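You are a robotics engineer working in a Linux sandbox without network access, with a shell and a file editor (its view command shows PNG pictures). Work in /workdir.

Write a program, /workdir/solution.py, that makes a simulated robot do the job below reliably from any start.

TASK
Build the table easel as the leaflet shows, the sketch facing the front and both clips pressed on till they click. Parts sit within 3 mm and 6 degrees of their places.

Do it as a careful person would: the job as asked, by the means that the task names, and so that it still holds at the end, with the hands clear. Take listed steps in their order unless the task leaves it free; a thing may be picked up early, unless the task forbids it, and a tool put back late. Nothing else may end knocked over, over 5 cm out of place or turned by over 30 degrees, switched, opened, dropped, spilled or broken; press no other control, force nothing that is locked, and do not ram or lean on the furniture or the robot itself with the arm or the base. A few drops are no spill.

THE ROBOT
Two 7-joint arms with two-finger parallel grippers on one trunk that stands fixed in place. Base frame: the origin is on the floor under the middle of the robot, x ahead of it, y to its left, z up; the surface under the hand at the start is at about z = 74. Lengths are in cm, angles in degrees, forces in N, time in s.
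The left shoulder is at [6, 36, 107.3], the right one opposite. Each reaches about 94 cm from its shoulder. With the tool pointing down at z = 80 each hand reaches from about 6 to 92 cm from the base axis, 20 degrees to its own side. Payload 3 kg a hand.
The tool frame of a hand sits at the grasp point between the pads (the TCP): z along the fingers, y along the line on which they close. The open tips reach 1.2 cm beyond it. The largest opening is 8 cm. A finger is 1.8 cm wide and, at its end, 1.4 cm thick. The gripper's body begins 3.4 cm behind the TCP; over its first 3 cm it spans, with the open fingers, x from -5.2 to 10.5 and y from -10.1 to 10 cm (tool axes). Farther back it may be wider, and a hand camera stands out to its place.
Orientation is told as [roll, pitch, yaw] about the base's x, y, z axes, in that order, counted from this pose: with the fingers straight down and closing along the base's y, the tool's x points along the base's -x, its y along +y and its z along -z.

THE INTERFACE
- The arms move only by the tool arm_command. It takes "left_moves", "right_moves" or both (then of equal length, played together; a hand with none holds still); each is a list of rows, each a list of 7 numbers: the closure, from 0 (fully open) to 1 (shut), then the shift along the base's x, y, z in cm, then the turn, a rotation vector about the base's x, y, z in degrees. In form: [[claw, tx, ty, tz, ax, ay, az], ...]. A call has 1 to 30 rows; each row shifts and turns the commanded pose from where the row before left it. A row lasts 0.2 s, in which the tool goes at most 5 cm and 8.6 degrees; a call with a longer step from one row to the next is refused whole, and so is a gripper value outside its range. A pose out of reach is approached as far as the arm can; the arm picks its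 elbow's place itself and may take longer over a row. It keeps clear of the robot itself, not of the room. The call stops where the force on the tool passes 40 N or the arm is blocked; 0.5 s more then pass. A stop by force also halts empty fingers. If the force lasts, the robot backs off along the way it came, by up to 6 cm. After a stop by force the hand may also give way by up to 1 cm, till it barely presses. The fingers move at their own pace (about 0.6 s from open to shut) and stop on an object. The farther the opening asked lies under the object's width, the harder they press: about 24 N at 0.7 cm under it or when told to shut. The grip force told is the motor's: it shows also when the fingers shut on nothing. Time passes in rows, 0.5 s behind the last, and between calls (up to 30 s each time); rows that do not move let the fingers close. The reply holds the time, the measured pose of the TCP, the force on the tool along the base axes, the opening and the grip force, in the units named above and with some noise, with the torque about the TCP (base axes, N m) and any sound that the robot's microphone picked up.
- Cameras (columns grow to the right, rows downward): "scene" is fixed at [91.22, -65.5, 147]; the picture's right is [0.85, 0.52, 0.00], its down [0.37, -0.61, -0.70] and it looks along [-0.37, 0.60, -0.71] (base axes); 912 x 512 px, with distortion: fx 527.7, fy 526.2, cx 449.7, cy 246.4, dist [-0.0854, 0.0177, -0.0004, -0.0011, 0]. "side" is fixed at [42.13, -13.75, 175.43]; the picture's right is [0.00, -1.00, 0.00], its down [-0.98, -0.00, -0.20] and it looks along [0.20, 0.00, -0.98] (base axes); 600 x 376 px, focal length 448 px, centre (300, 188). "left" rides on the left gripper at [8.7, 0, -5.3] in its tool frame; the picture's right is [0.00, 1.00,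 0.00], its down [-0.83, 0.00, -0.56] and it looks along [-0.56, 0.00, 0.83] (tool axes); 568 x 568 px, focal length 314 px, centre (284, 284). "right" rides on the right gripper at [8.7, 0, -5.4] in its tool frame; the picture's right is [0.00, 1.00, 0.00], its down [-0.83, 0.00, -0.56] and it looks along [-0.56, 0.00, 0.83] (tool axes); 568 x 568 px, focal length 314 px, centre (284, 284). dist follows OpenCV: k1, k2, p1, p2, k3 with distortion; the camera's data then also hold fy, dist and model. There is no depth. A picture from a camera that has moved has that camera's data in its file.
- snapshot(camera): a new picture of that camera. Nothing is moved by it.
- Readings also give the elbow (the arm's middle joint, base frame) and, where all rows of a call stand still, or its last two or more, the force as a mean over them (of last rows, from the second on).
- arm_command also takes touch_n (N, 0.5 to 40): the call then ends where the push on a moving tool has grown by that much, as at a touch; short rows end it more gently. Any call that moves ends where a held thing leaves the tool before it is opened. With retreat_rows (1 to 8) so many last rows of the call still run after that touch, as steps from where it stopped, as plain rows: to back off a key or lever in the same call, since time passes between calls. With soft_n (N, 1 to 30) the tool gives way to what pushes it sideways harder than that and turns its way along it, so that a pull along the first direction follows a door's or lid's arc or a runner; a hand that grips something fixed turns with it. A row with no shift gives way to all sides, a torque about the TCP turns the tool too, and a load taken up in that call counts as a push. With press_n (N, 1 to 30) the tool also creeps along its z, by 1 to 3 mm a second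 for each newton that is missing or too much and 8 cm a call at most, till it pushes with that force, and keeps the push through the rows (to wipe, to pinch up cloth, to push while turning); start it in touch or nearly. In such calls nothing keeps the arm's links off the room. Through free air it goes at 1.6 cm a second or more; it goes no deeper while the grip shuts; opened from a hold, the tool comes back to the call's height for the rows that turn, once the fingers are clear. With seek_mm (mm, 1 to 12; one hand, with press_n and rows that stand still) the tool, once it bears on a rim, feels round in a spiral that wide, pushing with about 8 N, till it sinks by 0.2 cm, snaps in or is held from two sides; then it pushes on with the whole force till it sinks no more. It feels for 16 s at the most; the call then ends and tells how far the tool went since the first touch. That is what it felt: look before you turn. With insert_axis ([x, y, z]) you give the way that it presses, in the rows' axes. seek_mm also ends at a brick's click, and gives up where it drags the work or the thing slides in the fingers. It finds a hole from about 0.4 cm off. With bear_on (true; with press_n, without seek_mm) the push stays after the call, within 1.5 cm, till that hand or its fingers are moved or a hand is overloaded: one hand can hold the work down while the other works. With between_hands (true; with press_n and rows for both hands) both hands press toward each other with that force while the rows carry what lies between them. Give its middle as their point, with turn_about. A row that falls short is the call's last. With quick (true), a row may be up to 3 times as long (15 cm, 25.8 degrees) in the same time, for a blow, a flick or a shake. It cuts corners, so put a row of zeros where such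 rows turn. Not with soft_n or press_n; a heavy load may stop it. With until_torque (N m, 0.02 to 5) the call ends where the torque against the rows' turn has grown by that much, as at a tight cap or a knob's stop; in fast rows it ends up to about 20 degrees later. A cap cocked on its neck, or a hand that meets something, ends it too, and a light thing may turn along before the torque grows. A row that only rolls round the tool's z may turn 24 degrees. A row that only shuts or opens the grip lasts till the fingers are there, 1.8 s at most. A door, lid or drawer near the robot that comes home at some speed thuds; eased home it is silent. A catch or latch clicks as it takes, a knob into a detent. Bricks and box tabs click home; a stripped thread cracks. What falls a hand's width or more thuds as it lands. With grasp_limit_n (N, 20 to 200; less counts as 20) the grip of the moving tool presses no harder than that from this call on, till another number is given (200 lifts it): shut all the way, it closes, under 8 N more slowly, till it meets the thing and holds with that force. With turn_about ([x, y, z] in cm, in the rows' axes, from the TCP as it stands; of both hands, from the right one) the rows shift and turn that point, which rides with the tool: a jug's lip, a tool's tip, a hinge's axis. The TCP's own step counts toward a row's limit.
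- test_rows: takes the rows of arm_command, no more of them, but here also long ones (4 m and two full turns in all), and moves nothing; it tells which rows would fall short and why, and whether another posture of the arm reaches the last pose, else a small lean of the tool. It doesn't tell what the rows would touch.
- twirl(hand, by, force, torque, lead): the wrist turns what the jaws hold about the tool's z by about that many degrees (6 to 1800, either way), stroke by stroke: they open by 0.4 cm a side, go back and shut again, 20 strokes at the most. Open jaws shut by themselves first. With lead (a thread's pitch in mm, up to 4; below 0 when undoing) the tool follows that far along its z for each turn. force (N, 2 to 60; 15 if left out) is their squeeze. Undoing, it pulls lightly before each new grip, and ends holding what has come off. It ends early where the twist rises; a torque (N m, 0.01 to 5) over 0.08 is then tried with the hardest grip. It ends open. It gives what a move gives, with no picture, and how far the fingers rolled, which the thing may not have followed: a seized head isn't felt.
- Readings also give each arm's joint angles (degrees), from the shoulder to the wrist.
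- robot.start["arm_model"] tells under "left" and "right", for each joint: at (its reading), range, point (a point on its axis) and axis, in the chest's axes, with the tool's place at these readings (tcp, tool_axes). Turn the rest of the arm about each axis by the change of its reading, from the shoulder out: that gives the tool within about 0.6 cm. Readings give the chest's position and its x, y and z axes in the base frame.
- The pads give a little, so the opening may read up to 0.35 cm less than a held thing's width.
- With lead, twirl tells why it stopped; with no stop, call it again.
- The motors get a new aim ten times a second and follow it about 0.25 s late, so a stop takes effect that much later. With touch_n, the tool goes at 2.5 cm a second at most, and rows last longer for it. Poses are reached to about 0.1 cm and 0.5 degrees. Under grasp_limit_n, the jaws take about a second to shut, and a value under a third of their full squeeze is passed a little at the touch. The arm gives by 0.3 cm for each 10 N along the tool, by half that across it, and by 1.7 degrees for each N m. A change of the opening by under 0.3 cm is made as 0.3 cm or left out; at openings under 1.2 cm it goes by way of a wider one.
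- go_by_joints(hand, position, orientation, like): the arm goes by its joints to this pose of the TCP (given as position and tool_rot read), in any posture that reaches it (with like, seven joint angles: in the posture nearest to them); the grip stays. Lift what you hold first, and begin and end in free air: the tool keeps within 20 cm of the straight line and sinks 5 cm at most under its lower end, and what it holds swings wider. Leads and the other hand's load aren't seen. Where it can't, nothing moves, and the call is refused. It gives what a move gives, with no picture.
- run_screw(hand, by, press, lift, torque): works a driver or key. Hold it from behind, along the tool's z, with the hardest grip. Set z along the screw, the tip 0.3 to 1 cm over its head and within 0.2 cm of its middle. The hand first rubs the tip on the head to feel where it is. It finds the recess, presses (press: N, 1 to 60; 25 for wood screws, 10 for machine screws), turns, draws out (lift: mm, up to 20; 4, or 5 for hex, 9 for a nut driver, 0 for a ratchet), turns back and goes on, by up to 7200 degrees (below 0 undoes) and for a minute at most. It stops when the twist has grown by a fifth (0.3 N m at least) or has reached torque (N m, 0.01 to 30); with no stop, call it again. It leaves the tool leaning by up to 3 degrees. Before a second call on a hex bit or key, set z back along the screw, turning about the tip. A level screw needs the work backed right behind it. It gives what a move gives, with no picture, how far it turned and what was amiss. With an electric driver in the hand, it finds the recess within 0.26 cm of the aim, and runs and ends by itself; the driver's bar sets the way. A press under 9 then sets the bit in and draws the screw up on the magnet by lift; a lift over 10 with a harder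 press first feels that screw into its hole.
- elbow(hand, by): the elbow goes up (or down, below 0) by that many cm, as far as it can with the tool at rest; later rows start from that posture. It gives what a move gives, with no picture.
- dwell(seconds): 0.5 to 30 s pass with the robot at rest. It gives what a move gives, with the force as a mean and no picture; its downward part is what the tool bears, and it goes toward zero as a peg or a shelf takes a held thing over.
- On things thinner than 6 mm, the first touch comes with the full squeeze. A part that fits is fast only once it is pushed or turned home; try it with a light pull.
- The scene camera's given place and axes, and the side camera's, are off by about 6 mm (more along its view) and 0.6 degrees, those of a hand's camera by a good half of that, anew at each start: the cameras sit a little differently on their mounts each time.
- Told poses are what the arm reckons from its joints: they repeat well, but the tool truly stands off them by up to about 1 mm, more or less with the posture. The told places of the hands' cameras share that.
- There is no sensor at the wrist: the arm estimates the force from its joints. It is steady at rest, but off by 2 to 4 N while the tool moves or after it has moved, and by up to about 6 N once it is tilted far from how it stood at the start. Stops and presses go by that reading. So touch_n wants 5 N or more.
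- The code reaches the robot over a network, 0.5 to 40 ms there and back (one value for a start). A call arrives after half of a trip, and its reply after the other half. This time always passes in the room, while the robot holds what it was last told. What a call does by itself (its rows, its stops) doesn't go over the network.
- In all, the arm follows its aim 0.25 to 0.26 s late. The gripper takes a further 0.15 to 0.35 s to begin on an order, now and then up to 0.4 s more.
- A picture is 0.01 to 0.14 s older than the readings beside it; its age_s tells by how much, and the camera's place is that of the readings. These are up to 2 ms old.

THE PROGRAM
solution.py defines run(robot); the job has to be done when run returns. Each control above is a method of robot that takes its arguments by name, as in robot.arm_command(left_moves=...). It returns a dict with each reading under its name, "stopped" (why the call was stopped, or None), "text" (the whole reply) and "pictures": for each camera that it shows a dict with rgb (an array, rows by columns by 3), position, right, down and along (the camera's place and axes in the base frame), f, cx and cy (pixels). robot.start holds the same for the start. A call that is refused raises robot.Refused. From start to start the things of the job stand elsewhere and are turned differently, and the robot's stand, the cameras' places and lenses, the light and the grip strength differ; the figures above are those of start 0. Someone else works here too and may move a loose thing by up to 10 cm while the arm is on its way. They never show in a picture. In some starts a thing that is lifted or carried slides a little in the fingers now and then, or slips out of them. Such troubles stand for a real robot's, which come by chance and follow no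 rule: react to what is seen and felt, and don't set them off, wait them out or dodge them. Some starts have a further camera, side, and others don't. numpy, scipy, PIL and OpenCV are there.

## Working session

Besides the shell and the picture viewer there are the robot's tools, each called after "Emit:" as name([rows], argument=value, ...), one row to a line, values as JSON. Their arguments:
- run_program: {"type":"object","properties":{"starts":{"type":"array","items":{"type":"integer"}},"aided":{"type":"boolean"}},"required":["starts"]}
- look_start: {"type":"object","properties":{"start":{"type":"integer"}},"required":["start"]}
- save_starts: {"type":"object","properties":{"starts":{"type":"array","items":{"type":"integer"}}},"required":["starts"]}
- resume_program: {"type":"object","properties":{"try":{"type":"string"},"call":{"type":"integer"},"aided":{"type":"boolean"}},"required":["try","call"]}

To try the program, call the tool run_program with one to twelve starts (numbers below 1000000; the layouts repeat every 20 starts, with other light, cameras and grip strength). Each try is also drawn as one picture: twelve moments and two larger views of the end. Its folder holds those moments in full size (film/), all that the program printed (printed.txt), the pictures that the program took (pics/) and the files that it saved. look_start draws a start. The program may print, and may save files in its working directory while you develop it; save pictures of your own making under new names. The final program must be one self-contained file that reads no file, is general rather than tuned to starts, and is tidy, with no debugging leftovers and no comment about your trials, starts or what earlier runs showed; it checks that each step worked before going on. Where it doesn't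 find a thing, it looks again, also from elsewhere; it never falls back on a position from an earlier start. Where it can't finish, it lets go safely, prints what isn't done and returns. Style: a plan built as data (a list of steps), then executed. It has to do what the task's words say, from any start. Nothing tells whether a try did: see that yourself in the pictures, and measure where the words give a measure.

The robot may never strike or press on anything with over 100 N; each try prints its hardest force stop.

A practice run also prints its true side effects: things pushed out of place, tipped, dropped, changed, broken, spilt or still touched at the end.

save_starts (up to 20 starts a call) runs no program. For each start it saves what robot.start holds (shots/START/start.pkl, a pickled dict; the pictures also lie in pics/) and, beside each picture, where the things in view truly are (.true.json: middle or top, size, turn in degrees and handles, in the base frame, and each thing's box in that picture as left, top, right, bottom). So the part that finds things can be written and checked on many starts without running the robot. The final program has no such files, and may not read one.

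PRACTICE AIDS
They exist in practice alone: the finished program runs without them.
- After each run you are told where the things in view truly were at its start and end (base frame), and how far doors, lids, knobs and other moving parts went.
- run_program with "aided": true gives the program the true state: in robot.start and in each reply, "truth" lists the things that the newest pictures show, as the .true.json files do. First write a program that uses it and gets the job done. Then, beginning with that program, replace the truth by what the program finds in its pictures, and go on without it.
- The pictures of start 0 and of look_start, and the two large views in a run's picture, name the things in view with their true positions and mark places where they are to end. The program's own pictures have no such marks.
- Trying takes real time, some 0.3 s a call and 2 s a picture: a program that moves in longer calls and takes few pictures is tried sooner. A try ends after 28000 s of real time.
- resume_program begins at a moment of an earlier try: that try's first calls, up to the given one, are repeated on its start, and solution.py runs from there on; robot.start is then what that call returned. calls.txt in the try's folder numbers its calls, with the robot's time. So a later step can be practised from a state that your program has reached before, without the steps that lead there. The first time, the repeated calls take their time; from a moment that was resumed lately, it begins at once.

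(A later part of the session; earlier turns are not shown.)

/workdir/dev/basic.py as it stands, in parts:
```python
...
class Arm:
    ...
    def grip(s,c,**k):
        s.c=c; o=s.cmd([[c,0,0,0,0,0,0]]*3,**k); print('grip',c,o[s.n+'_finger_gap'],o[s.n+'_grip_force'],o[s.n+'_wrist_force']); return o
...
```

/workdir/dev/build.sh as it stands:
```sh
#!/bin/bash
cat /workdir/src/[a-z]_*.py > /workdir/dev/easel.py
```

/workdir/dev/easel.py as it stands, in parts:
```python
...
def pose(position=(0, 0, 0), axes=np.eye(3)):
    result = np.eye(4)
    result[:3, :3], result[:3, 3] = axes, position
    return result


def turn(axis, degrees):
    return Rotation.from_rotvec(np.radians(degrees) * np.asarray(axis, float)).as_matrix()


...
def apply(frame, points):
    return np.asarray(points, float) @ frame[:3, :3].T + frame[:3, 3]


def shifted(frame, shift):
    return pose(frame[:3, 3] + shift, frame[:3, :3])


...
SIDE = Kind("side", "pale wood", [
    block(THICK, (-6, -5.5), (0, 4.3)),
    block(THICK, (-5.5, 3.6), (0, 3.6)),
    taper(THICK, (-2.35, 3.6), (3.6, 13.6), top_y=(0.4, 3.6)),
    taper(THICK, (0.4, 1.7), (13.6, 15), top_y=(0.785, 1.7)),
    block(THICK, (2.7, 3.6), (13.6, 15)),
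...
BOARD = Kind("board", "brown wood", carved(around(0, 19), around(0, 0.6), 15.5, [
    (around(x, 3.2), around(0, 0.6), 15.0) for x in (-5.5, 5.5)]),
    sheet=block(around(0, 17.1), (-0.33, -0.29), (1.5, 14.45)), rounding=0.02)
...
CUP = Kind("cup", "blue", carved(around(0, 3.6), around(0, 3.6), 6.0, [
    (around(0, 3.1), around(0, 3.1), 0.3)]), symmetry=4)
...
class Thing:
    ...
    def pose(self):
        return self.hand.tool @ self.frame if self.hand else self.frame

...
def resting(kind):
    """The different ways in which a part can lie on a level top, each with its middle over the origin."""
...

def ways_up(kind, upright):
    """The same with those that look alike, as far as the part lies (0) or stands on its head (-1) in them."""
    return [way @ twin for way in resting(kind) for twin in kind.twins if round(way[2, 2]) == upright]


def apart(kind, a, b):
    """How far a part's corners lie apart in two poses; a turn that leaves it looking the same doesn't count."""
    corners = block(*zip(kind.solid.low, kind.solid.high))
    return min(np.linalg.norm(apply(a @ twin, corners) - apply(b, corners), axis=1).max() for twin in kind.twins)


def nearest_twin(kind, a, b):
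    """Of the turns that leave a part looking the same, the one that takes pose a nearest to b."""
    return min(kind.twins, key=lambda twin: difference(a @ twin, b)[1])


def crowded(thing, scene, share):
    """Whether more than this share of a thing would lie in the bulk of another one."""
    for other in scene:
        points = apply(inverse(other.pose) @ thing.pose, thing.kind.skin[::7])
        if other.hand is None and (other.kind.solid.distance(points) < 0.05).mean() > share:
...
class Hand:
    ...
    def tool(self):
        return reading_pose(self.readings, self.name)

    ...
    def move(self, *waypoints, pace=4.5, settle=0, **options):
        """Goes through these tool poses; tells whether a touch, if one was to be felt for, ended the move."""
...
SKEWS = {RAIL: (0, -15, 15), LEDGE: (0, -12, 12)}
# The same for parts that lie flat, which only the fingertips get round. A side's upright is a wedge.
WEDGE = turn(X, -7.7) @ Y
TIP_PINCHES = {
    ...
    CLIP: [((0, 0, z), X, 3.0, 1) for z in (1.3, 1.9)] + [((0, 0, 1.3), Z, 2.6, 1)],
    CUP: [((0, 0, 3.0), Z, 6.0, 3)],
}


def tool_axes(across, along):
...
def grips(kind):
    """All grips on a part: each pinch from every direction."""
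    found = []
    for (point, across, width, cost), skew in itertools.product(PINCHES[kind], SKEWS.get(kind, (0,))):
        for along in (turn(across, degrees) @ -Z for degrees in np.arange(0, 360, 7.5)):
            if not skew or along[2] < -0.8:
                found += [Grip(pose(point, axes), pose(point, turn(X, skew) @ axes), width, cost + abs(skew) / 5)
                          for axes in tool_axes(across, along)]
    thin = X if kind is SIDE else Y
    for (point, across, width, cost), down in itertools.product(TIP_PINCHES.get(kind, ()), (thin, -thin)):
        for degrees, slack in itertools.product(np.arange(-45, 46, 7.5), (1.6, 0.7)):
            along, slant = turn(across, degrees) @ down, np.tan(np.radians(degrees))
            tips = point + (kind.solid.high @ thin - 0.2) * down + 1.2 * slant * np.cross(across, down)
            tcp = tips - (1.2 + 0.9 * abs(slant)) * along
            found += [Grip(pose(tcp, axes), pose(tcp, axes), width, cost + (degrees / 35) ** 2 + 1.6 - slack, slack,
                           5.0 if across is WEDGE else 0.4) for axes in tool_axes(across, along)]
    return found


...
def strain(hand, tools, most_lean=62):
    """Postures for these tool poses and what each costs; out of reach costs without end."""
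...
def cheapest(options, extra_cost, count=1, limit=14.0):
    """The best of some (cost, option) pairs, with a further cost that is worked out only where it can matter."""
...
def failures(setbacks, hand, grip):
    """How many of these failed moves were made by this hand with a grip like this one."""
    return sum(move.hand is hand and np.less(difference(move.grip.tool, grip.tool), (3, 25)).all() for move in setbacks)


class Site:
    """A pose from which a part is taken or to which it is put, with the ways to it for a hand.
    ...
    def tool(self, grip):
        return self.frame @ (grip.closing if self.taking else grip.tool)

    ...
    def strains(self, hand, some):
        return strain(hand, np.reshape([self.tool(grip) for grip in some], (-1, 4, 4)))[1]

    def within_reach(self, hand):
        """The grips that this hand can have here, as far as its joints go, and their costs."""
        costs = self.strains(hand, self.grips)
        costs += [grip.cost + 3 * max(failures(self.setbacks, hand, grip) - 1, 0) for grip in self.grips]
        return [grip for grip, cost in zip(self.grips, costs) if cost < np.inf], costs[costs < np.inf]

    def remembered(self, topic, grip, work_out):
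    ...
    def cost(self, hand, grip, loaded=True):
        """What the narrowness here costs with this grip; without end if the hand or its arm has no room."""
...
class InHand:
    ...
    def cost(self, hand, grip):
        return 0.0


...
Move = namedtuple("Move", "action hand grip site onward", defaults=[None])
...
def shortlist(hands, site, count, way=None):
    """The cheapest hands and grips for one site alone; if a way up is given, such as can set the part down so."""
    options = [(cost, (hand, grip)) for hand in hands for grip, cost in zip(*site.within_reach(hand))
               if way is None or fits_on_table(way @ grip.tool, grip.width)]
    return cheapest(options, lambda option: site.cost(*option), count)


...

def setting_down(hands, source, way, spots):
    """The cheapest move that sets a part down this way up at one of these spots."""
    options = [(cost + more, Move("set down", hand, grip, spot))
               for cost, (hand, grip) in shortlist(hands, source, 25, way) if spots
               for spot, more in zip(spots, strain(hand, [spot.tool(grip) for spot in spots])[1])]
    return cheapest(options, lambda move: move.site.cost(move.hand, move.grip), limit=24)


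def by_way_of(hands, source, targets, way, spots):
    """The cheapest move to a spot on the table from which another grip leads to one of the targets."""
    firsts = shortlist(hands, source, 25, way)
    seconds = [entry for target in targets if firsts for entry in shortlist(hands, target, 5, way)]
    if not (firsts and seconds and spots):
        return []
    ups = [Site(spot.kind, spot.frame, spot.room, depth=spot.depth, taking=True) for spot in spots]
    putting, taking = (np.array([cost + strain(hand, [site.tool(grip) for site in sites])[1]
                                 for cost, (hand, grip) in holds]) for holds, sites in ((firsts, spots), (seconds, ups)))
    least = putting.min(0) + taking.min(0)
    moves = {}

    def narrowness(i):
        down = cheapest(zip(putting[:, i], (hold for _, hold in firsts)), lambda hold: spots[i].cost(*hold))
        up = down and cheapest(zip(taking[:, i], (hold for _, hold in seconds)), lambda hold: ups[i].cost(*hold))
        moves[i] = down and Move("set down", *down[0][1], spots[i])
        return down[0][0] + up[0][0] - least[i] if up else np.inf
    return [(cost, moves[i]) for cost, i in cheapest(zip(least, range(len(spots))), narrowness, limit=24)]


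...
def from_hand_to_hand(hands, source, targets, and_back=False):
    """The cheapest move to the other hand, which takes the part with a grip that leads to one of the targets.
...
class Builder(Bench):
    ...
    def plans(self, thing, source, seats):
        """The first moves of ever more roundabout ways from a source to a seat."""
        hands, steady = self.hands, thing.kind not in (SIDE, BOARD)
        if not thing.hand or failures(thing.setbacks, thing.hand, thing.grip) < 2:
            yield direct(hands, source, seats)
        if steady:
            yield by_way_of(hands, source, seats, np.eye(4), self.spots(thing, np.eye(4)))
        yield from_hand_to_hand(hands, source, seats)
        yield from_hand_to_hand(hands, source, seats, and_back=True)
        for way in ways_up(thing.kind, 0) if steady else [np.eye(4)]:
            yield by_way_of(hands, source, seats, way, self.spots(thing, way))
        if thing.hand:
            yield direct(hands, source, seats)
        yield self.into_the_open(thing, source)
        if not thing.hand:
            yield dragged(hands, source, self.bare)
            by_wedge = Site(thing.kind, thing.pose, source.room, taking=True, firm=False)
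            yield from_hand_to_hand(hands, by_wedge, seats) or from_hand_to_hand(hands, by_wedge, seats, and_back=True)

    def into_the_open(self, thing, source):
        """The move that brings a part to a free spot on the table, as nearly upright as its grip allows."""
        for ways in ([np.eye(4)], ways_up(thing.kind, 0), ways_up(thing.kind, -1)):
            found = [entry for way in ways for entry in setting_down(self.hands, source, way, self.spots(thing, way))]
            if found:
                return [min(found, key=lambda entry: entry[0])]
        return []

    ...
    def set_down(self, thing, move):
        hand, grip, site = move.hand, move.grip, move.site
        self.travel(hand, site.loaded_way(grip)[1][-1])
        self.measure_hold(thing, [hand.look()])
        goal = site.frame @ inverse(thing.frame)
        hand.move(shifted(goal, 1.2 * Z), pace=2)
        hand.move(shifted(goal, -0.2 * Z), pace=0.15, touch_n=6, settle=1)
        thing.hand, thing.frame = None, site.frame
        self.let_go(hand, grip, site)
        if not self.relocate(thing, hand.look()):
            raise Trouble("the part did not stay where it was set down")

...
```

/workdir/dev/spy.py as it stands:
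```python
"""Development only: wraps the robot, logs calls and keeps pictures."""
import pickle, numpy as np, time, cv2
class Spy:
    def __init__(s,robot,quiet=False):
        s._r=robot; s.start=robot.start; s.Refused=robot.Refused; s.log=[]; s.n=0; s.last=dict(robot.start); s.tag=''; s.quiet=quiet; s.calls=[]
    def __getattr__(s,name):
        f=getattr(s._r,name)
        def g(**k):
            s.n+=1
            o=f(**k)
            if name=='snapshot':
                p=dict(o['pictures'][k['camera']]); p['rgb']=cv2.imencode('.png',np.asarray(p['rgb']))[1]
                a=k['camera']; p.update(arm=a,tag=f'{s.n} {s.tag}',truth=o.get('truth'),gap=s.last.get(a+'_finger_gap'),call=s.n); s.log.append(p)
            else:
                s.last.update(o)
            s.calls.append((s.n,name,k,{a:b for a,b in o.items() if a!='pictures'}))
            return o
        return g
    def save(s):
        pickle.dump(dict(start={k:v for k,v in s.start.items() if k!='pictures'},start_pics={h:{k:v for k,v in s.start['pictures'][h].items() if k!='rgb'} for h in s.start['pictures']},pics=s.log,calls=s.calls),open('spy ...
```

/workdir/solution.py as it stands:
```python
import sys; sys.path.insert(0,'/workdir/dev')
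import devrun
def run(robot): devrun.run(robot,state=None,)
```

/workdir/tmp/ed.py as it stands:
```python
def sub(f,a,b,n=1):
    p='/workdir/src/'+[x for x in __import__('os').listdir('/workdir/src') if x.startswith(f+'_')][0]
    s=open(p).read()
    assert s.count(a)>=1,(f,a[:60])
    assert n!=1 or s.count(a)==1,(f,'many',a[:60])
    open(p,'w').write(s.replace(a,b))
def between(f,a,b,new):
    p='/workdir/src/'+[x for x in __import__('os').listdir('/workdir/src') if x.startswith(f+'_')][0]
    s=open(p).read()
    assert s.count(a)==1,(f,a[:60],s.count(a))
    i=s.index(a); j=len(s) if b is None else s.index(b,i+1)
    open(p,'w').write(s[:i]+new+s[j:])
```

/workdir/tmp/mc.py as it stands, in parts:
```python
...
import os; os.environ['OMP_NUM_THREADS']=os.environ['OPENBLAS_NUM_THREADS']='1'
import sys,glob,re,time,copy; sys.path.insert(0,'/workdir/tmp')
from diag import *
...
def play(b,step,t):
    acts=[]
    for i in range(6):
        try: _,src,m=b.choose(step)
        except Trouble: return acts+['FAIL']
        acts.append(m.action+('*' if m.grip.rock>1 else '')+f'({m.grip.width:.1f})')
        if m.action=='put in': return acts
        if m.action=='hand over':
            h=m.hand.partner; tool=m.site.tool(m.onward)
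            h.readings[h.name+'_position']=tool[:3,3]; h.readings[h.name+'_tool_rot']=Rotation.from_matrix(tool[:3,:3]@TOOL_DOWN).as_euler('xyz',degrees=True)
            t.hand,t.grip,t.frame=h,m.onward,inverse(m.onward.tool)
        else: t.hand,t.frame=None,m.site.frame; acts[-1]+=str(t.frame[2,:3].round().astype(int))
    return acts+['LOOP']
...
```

```bash
cd /workdir; cat tmp/mc1.txt tmp/mc2.txt
```

```text
clip 12 037_start44 [51. -1.] [0 1 0] set down(2.6)[0 1 0] set down(3.0)[0 1 0] set down(3.0)[0 1 0] set down(3.0)[0 1 0] set down(3.0)[0 1 0] set down(3.0)[0 1 0] LOOP 112
clip 13 037_start53 [ 52. -27.] [-1  0  0] drag(0.0)[-1  0  0] set down(1.3)[-1  0  0] put in(1.3) 19
clip 14 034_start30 [ 36. -21.] [-1  0  0] set down(1.3)[-1  0  0] put in(1.3) 9
clip 15 037_start54 [ 48. -19.] [ 0  0 -1] drag(0.0)[ 0  0 -1] set down(1.3)[ 0  0 -1] set down(1.3)[ 0  0 -1] set down(1.3)[ 0  0 -1] set down(1.3)[ 0  0 -1] set down(1.3)[ 0  0 -1] LOOP 69
clip 16 036_start41 [ 60. -13.] [ 0  0 -1] drag(0.0)[ 0  0 -1] set down(1.3)[ 0  0 -1] set down(1.3)[ 0  0 -1] set down(1.3)[ 0  0 -1] set down(1.3)[ 0  0 -1] set down(1.3)[ 0  0 -1] LOOP 78
clip 17 037_start48 [ 68. -23.] [-1  0  0] set down(1.3)[-1  0  0] put in(1.3) 11
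clip 18 037_start53 [ 53. -24.] [0 1 0] FAIL 6
clip 19 036_start42 [ 59. -10.] [0 1 0] set down(3.0)[0 1 0] set down(3.0)[0 1 0] set down(3.0)[0 1 0] set down(3.0)[0 1 0] set down(3.0)[0 1 0] set down(3.0)[0 1 0] LOOP 141
clip 20 037_start52 [ 60. -15.] [0 1 0] set down(2.6)[0 1 0] set down(3.0)[0 1 0] set down(3.0)[0 1 0] set down(3.0)[0 1 0] set down(3.0)[0 1 0] set down(3.0)[0 1 0] LOOP 109
clip 21 036_start34 [ 47. -23.] [-1  0  0] drag(0.0)[-1  0  0] set down(1.3)[-1  0  0] put in(1.3) 22
clip 0 037_start51 [ 63. -20.] [ 0  0 -1] set down(1.3)[ 0  0 -1] set down(1.3)[ 0  0 -1] set down(1.3)[ 0  0 -1] set down(1.3)[ 0  0 -1] set down(1.3)[ 0  0 -1] set down(1.3)[ 0  0 -1] LOOP 72
clip 1 036_start39 [ 49. -15.] [ 0  0 -1] drag(0.0)[ 0  0 -1] set down(1.3)[ 0  0 -1] set down(1.3)[ 0  0 -1] set down(1.3)[ 0  0 -1] set down(1.3)[ 0  0 -1] set down(1.3)[ 0  0 -1] LOOP 66
clip 2 037_start51 [ 68. -25.] [0 1 0] set down(3.0)[0 1 0] set down(3.0)[0 1 0] set down(3.0)[0 1 0] set down(3.0)[0 1 0] set down(3.0)[0 1 0] set down(3.0)[0 1 0] LOOP 123
clip 3 037_start50 [38. -8.] [0 1 0] set down(3.0)[0 1 0] set down(3.0)[0 1 0] set down(3.0)[0 1 0] set down(3.0)[0 1 0] set down(3.0)[0 1 0] set down(3.0)[0 1 0] LOOP 82
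clip 4 037_start48 [75. -8.] [-1  0  0] set down(1.3)[-1  0  0] put in(1.3) 10
clip 5 037_start45 [42. -8.] [-1  0  0] set down(1.3)[-1  0  0] put in(1.3) 12
clip 6 036_start38 [ 53. -19.] [ 0  0 -1] set down(1.3)[ 0  0 -1] set down(1.3)[ 0  0 -1] set down(1.3)[ 0  0 -1] set down(1.3)[ 0  0 -1] set down(1.3)[ 0  0 -1] set down(1.3)[ 0  0 -1] LOOP 68
clip 7 037_start54 [ 53. -17.] [ 0  0 -1] set down(1.3)[ 0  0 -1] set down(1.3)[ 0  0 -1] set down(1.3)[ 0  0 -1] set down(1.3)[ 0  0 -1] set down(1.3)[ 0  0 -1] set down(1.3)[ 0  0 -1] LOOP 55
```

```bash
cd /workdir; kill -- -$(cat /tmp/bash_jobs.1000/719207d75451/pid); cat > tmp/e7.py <<'E'
import sys; sys.path.insert(0,'/workdir/tmp')
from ed import *
between('e','def ways_up(kind, upright):','def apart(','''def ways_up(kind, upright):
    """The same with those that look alike, as far as the part lies (0) or stands on its head (-1) in them."""
    return [way @ twin for way in resting(kind) for twin in kind.twins if round(way[2, 2]) == upright]


def tipped(kind, way):
    """A way up; for a small part also the same on one of its edges, from which it drops back when it is let go."""
    tips = itertools.product((X, Y), (14, -14)) if kind.solid.radius < 5 else ()
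    frames = [pose(axes=turn(*tip)) @ way for tip in tips]
    return [way] + [shifted(frame, -Z * apply(frame, kind.solid.corners)[:, 2].min()) for frame in frames]


def dropped_flat(kind, frame):
    """The pose in which a part comes to rest when it is let go on one of its edges."""
    up = frame[:3, :3] @ np.round(frame[2, :3])
    edge = min(apply(frame, kind.solid.corners), key=lambda corner: corner[2])
    return pose(edge, Rotation.align_vectors([Z], [up])[0].as_matrix()) @ pose(-edge) @ frame


''')
sub('j','''            found = [entry for way in ways for entry in setting_down(self.hands, source, way, self.spots(thing, way))]
''','''            found = [entry for way in ways for each in tipped(thing.kind, way)
                     for entry in setting_down(self.hands, source, each, functools.partial(self.spots, thing))]
''')
sub('j','''by_way_of(hands, source, seats, np.eye(4), self.spots(thing, np.eye(4)))''','''by_way_of(hands, source, seats, np.eye(4), spots_for)''')
sub('j','''by_way_of(hands, source, seats, way, self.spots(thing, way))''','''by_way_of(hands, source, seats, way, spots_for)''')
sub('j','''        hands, steady = self.hands, thing.kind not in (SIDE, BOARD)
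''','''        hands, steady, spots_for = self.hands, thing.kind not in (SIDE, BOARD), functools.partial(self.spots, thing)
''')
sub('j','''        thing.hand, thing.frame = None, site.frame
''','''        thing.hand, thing.frame = None, dropped_flat(thing.kind, site.frame)
''')
between('h','def setting_down(','    ups = [Site','''def setting_down(hands, source, way, spots_for):
    """The cheapest move that sets a part down this way up at a spot on the table."""
    holds = shortlist(hands, source, 25, way)
    spots = spots_for(way) if holds else []
    options = [(cost + more, Move("set down", hand, grip, spot)) for cost, (hand, grip) in holds if spots
               for spot, more in zip(spots, strain(hand, [spot.tool(grip) for spot in spots])[1])]
    return cheapest(options, lambda move: move.site.cost(move.hand, move.grip), limit=24)


def by_way_of(hands, source, targets, way, spots_for):
    """The same for a spot from which another grip leads to one of the targets."""
    firsts = shortlist(hands, source, 25, way)
    seconds = [entry for target in targets if firsts for entry in shortlist(hands, target, 5, way)]
    spots = spots_for(way) if seconds else []
    if not spots:
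        return []
''')
sub('h','''        costs = self.strains(hand, self.grips)
        costs += [grip.cost + 3 * max(failures(self.setbacks, hand, grip) - 1, 0) for grip in self.grips]
        return [grip for grip, cost in zip(self.grips, costs) if cost < np.inf], costs[costs < np.inf]
''','''        if hand not in self.known:
            costs = self.strains(hand, self.grips)
            costs += [grip.cost + 3 * max(failures(self.setbacks, hand, grip) - 1, 0) for grip in self.grips]
            self.known[hand] = [grip for grip, cost in zip(self.grips, costs) if cost < np.inf], costs[costs < np.inf]
        return self.known[hand]
''')
sub('h','''itertools.product(np.arange(-45, 46, 7.5), (1.6, 0.7))''','''itertools.product((-48, -42, -34, -25, -17, -8, 0, 8, 17, 25, 34, 42, 48), (1.6, 0.7))''')
E
python3 tmp/e7.py; dev/build.sh
sed -i "s|else: t.hand,t.frame=None,m.site.frame;|else: t.hand,t.frame=None,dropped_flat(t.kind,m.site.frame);|; s|for i in range(6):|for i in range(5):|" tmp/mc.py
(timeout 500 python3 tmp/mc.py clip 12,15,19,20 > tmp/mc1.txt 2>&1; timeout 100 python3 tmp/mc.py cup 11 >> tmp/mc1.txt 2>&1 ) & timeout 500 python3 tmp/mc.py clip 0,2,3,6,7 > tmp/mc2.txt 2>&1; wait; cat tmp/mc1.txt tmp/mc2.txt
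```

```text
clip 12 037_start44 [51. -1.] [0 1 0] set down(2.6)[0 1 0] set down(3.0)[0 1 0] set down(3.0)[0 0 1] put in(1.3) 38
clip 15 037_start54 [ 48. -19.] [ 0  0 -1] drag(0.0)[ 0  0 -1] set down(1.3)[ 0  0 -1] set down(3.0)[0 1 0] set down(3.0)[0 0 1] put in(1.3) 33
clip 19 036_start42 [ 59. -10.] [0 1 0] set down(3.0)[0 1 0] set down(3.0)[0 0 1] put in(1.3) 28
clip 20 037_start52 [ 60. -15.] [0 1 0] set down(2.6)[0 1 0] set down(3.0)[0 0 1] put in(1.3) 23
cup 11 034_start29 [ 42. -12.] [0 1 0] set down(6.0)[0 1 0] put in(3.6) 33
clip 0 037_start51 [ 63. -20.] [ 0  0 -1] set down(1.3)[ 0  0 -1] set down(3.0)[ 0 -1  0] set down(3.0)[0 0 1] put in(1.3) 22
clip 2 037_start51 [ 68. -25.] [0 1 0] set down(3.0)[0 0 1] put in(1.3) 6
clip 3 037_start50 [38. -8.] [0 1 0] set down(3.0)[0 0 1] put in(1.3) 4
clip 6 036_start38 [ 53. -19.] [ 0  0 -1] set down(3.0)[ 0 -1  0] set down(3.0)[0 0 1] put in(1.3) 13
clip 7 037_start54 [ 53. -17.] [ 0  0 -1] set down(1.3)[ 0  0 -1] set down(3.0)[ 0 -1  0] set down(3.0)[0 0 1] put in(1.3) 19
```

```bash
cd /workdir; cat > tmp/e8.py <<'E'
import sys; sys.path.insert(0,'/workdir/tmp')
from ed import *
sub('h','''# The same for parts that lie flat, which only the fingertips get round. A side's upright is a wedge.
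''','''# The same for parts that lie flat, which only the fingertips get round. A side's upright is a wedge, and of
# the board they get only the ears beside its notches: such holds are a last resort.
''')
sub('h','''    CUP: [((0, 0, 3.0), Z, 6.0, 3)],
}''','''    CUP: [((0, 0, 3.0), Z, 6.0, 3)],
    BOARD: [((x, 0, 16.05), X, 2.4, 1) for x in (-8.3, 8.3)],
}
SLANTS = (-48, -42, -34, -25, -17, -8, 0, 8, 17, 25, 34, 42, 48)''')
sub('h','''itertools.product((-48, -42, -34, -25, -17, -8, 0, 8, 17, 25, 34, 42, 48), (1.6, 0.7))''','''itertools.product((0,) if kind is BOARD else SLANTS, (1.6, 0.7))''')
sub('h','''5.0 if across is WEDGE else 0.4)''','''5.0 if across is WEDGE or kind is BOARD else 0.4)''')
sub('j','''            by_wedge = Site(thing.kind, thing.pose, source.room, taking=True, firm=False)
            yield from_hand_to_hand(hands, by_wedge, seats) or from_hand_to_hand(hands, by_wedge, seats, and_back=True)''',
'''            weak = Site(thing.kind, thing.pose, source.room, taking=True, firm=False)
            yield from_hand_to_hand(hands, weak, seats) or from_hand_to_hand(hands, weak, seats, and_back=True)''')
E
python3 tmp/e8.py; dev/build.sh; timeout 400 python3 tmp/mc.py board 0 10
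```

```text
board 0 037_start51 [78.  7.] [ 0 -1  0] hand over*(2.4) put in(0.6) 9
board 1 036_start37 [ 86. -23.] [ 0 -1  0] hand over*(2.4) put in(0.6) 9
board 2 037_start50 [ 63. -30.] [0 1 0] hand over*(2.4) hand over(0.6) put in(0.6) 14
board 3 037_start50 [ 60. -12.] [0 1 0] hand over*(2.4) put in(0.6) 7
board 4 037_start47 [ 76. -29.] [ 0 -1  0] FAIL 1
board 5 037_start44 [ 75. -24.] [ 0 -1  0] hand over*(2.4) hand over(0.6) put in(0.6) 13
board 6 036_start36 [ 39. -23.] [ 0 -1  0] hand over*(2.4) put in(0.6) 9
board 7 037_start54 [ 69. -43.] [ 0 -1  0] hand over*(2.4) hand over(0.6) put in(0.6) 14
board 8 037_start47 [ 36. -26.] [0 1 0] hand over*(2.4) hand over(0.6) put in(0.6) 11
board 9 036_start36 [ 41. -19.] [ 0 -1  0] hand over*(2.4) put in(0.6) 9
```

```bash
cd /workdir && ls && ls src dev tmp | head -120 && wc -l src/*.py && cat dev/devrun.py && cat dev/stub.sh && cat dev/final.py
```

```text
dev
pics
runs
shots
solution.py
src
start0
tmp
dev:
__pycache__
ba.py
basic.py
build.sh
devrun.py
dims.py
easel.py
exp1.py
exp2.py
exp3.py
exp4.py
final.py
rect.py
sheet.py
spy.py
stub.sh
tools.py

src:
a_geometry.py
b_parts.py
c_view.py
d_fit.py
e_find.py
f_arm.py
g_room.py
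h_grips.py
i_bench.py
j_work.py
k_plan.py

tmp:
a.png
b.png
ba.pkl
back.pkl
brief.sh
cal.pkl
cal.py
cal2.pkl
calls.py
col.pkl
col.py
creep.py
d1.py
diag.py
e.py
e1.py
e2.py
e3.py
e4.py
e5.py
e6.py
e7.py
e8.py
ed.py
fallback_027.py
fallback_029.py
m.py
mc.py
mc1.txt
mc2.txt
mont.py
o1.txt
o2.txt
ortho.py
ov.py
overview.py
pics.py
plot.py
replay.py
seqs.pkl
side0.png
side1.png
src_v1
src_v2
src_v3
src_v4
src_v5
src_v6
t1.py
t10.py
t11.py
t12.py
t13.py
t14.py
t15.py
t2.py
t3.py
t4.py
t5.py
t6.py
t7.py
t8.py
t9.py
u1.py
u2.py
u3.py
v1.py
v2.py
v3.py
v4.py
v5.py
v6.py
v7.py
v8.py
w1.py
w2.py
w3.py
w4.py
w5.py
   191 src/a_geometry.py
    63 src/b_parts.py
   133 src/c_view.py
   265 src/d_fit.py
   179 src/e_find.py
   180 src/f_arm.py
   114 src/g_room.py
   371 src/h_grips.py
   301 src/i_bench.py
   426 src/j_work.py
    56 src/k_plan.py
  2279 total
import sys,time,traceback,pickle,glob; sys.path.insert(0,'/workdir/dev')
import easel, numpy as np
from spy import Spy
def fmt(a):
    if isinstance(a,np.ndarray): return '['+' '.join(fmt(x) for x in a)+']'
    if isinstance(a,(float,np.floating)):
        s=f'{a:.2f}'.rstrip('0').rstrip('.'); return '0' if s in('-0','') else s
    if isinstance(a,(tuple,list)): return '('+' '.join(fmt(x) for x in a)+')'
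    return str(a)
KINDS={k.name:k for k in easel.KIT}
class P(pickle.Pickler):
    def persistent_id(s,o):
        if isinstance(o,easel.Kind): return o.name
        if isinstance(o,Spy): return 'robot'
        if isinstance(o,easel.View): return 'none'
class U(pickle.Unpickler):
    def persistent_load(s,p): return s.robot if p=='robot' else None if p=='none' else KINDS[p]
def load_state(path,robot=None):
    u=U(open(path,'rb')); u.robot=robot; n,b=u.load()
    b.hands[0].partner,b.hands[1].partner=b.hands[::-1]
    for h in b.hands: h.clicked=False
    b.__dict__.setdefault('pressed_on',set())
    for t in b.things: t.__dict__.setdefault('setbacks',[])
    return n,b
class Done(BaseException): pass
NAMES={'easel side':'side','cross rail':'rail','pencil ledge':'ledge','drawing board':'board','board clip':'clip','stump cup':'cup'}
def true_end(robot,note):
    things={}
    for p in robot.log[-8:]:
        t=p['truth']
        if not t: continue
        for x in (t['things'] if isinstance(t,dict) else t): things[x['name'],tuple(np.round(x['centre'],0))]=x
    if not things: return
    base=[x for x in things.values() if x['name']=='easel base'][0]
    B=robot.builder.base.pose
    T=easel.pose(np.array(base['centre'])-[0,0,1],B[:3,:3]); out=[]
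    for step in easel.PLAN:
        want=easel.apply(step.seat,step.kind.solid.middle)
        c=[easel.apply(easel.inverse(T),x['centre'])-want for x in things.values() if NAMES.get(x['name'])==step.kind.name]
        if c: out+=[step.name[:2]+step.kind.name[0],min(c,key=np.linalg.norm)]
    note('TRUE',*out)
def run(robot,f=None,state=None,until=None,most=999):
    if state and ',' in state:
        def gap(path):
            r=load_state('/workdir/'+path.replace('/workdir/',''))[1].hands[0].readings
            return np.abs(np.subtract(r['left_position'],robot.start['left_position'])).sum()+abs(r['t']-robot.start['t'])
        state='/workdir/'+min(state.split(','),key=gap).replace('/workdir/','')
    robot=Spy(robot); log=open('log.txt','w'); t0=time.time()
    easel.print=lambda *a:(note('PRINT',*a),a[0].startswith('Look') or print(*a))
    def note(*a):
        log.write(f'{robot.n} {robot.last["t"]:.0f}s '+' '.join(fmt(x) for x in a)+'\n'); log.flush()
    easel.note=note
    do=easel.Builder.advance; count=[]
    def logged(self,step,*a):
        self.hands[0].readings.pop('pictures',None)
        count.append(1)
        if step.name==until or len(count)>most: raise Done
        note('====',step.name); P(open(f'state_{robot.n}.pkl','wb')).dump((robot.n,self)); robot.builder=self
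        return do(self,step,*a)
    easel.Builder.advance=logged
    if state:
        robot.n,b=load_state(state,robot)
        robot.last.update(b.hands[0].readings)
        for t in b.things: t.frame=easel.rigid(t.frame)
        def init(self,r): self.__dict__.update(b.__dict__)
        easel.Builder.__init__=init
        survey=easel.Builder.survey; first=[1]
        easel.Builder.survey=lambda self,*a:(first.pop() if first else survey(self,*a))
    try: (f or easel.run)(robot)
    except Done: pass
    except Exception: note(traceback.format_exc()); print(traceback.format_exc()[-300:])
    finally:
        try: true_end(robot,note)
        except Exception as e: note('no truth',e)
        note('real',time.time()-t0); robot.save()
#!/bin/bash
# usage: stub.sh [state file] [more arguments]
/workdir/dev/build.sh
if [ -z "$1" ]; then S=None; else S="'/workdir/$1'"; fi
echo "import sys; sys.path.insert(0,'/workdir/dev')
import devrun
def run(robot): devrun.run(robot,state=$S,$2)" > /workdir/solution.py
"""Builds solution.py from src, without the development notes."""
import ast,subprocess,sys
subprocess.run(['/workdir/dev/build.sh'])
src=open('/workdir/dev/easel.py').read()
def strip(src):
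    tree=ast.parse(src); lines=src.split('\n'); drop=set()
    def isnote(n): return isinstance(n,ast.Expr) and isinstance(n.value,ast.Call) and getattr(n.value.func,'id','')=='note'
    for n in ast.walk(tree):
        if isnote(n): drop|=set(range(n.lineno-1,n.end_lineno))
        if isinstance(n,ast.FunctionDef) and n.name in('note','miss'):
            drop|=set(range(n.lineno-1,n.end_lineno+(2 if n.name=='note' else 1)))
    for i,l in enumerate(lines):
        if l.rstrip().endswith('# dev'): drop.add(i)
    return '\n'.join(l for i,l in enumerate(lines) if i not in drop)
out=strip(src); ast.parse(out)
open(sys.argv[1] if len(sys.argv)>1 else '/workdir/solution.py','w').write(out)
print(len(out.split('\n')),'lines; long:',[i+1 for i,l in enumerate(out.split('\n')) if len(l)>120])
```

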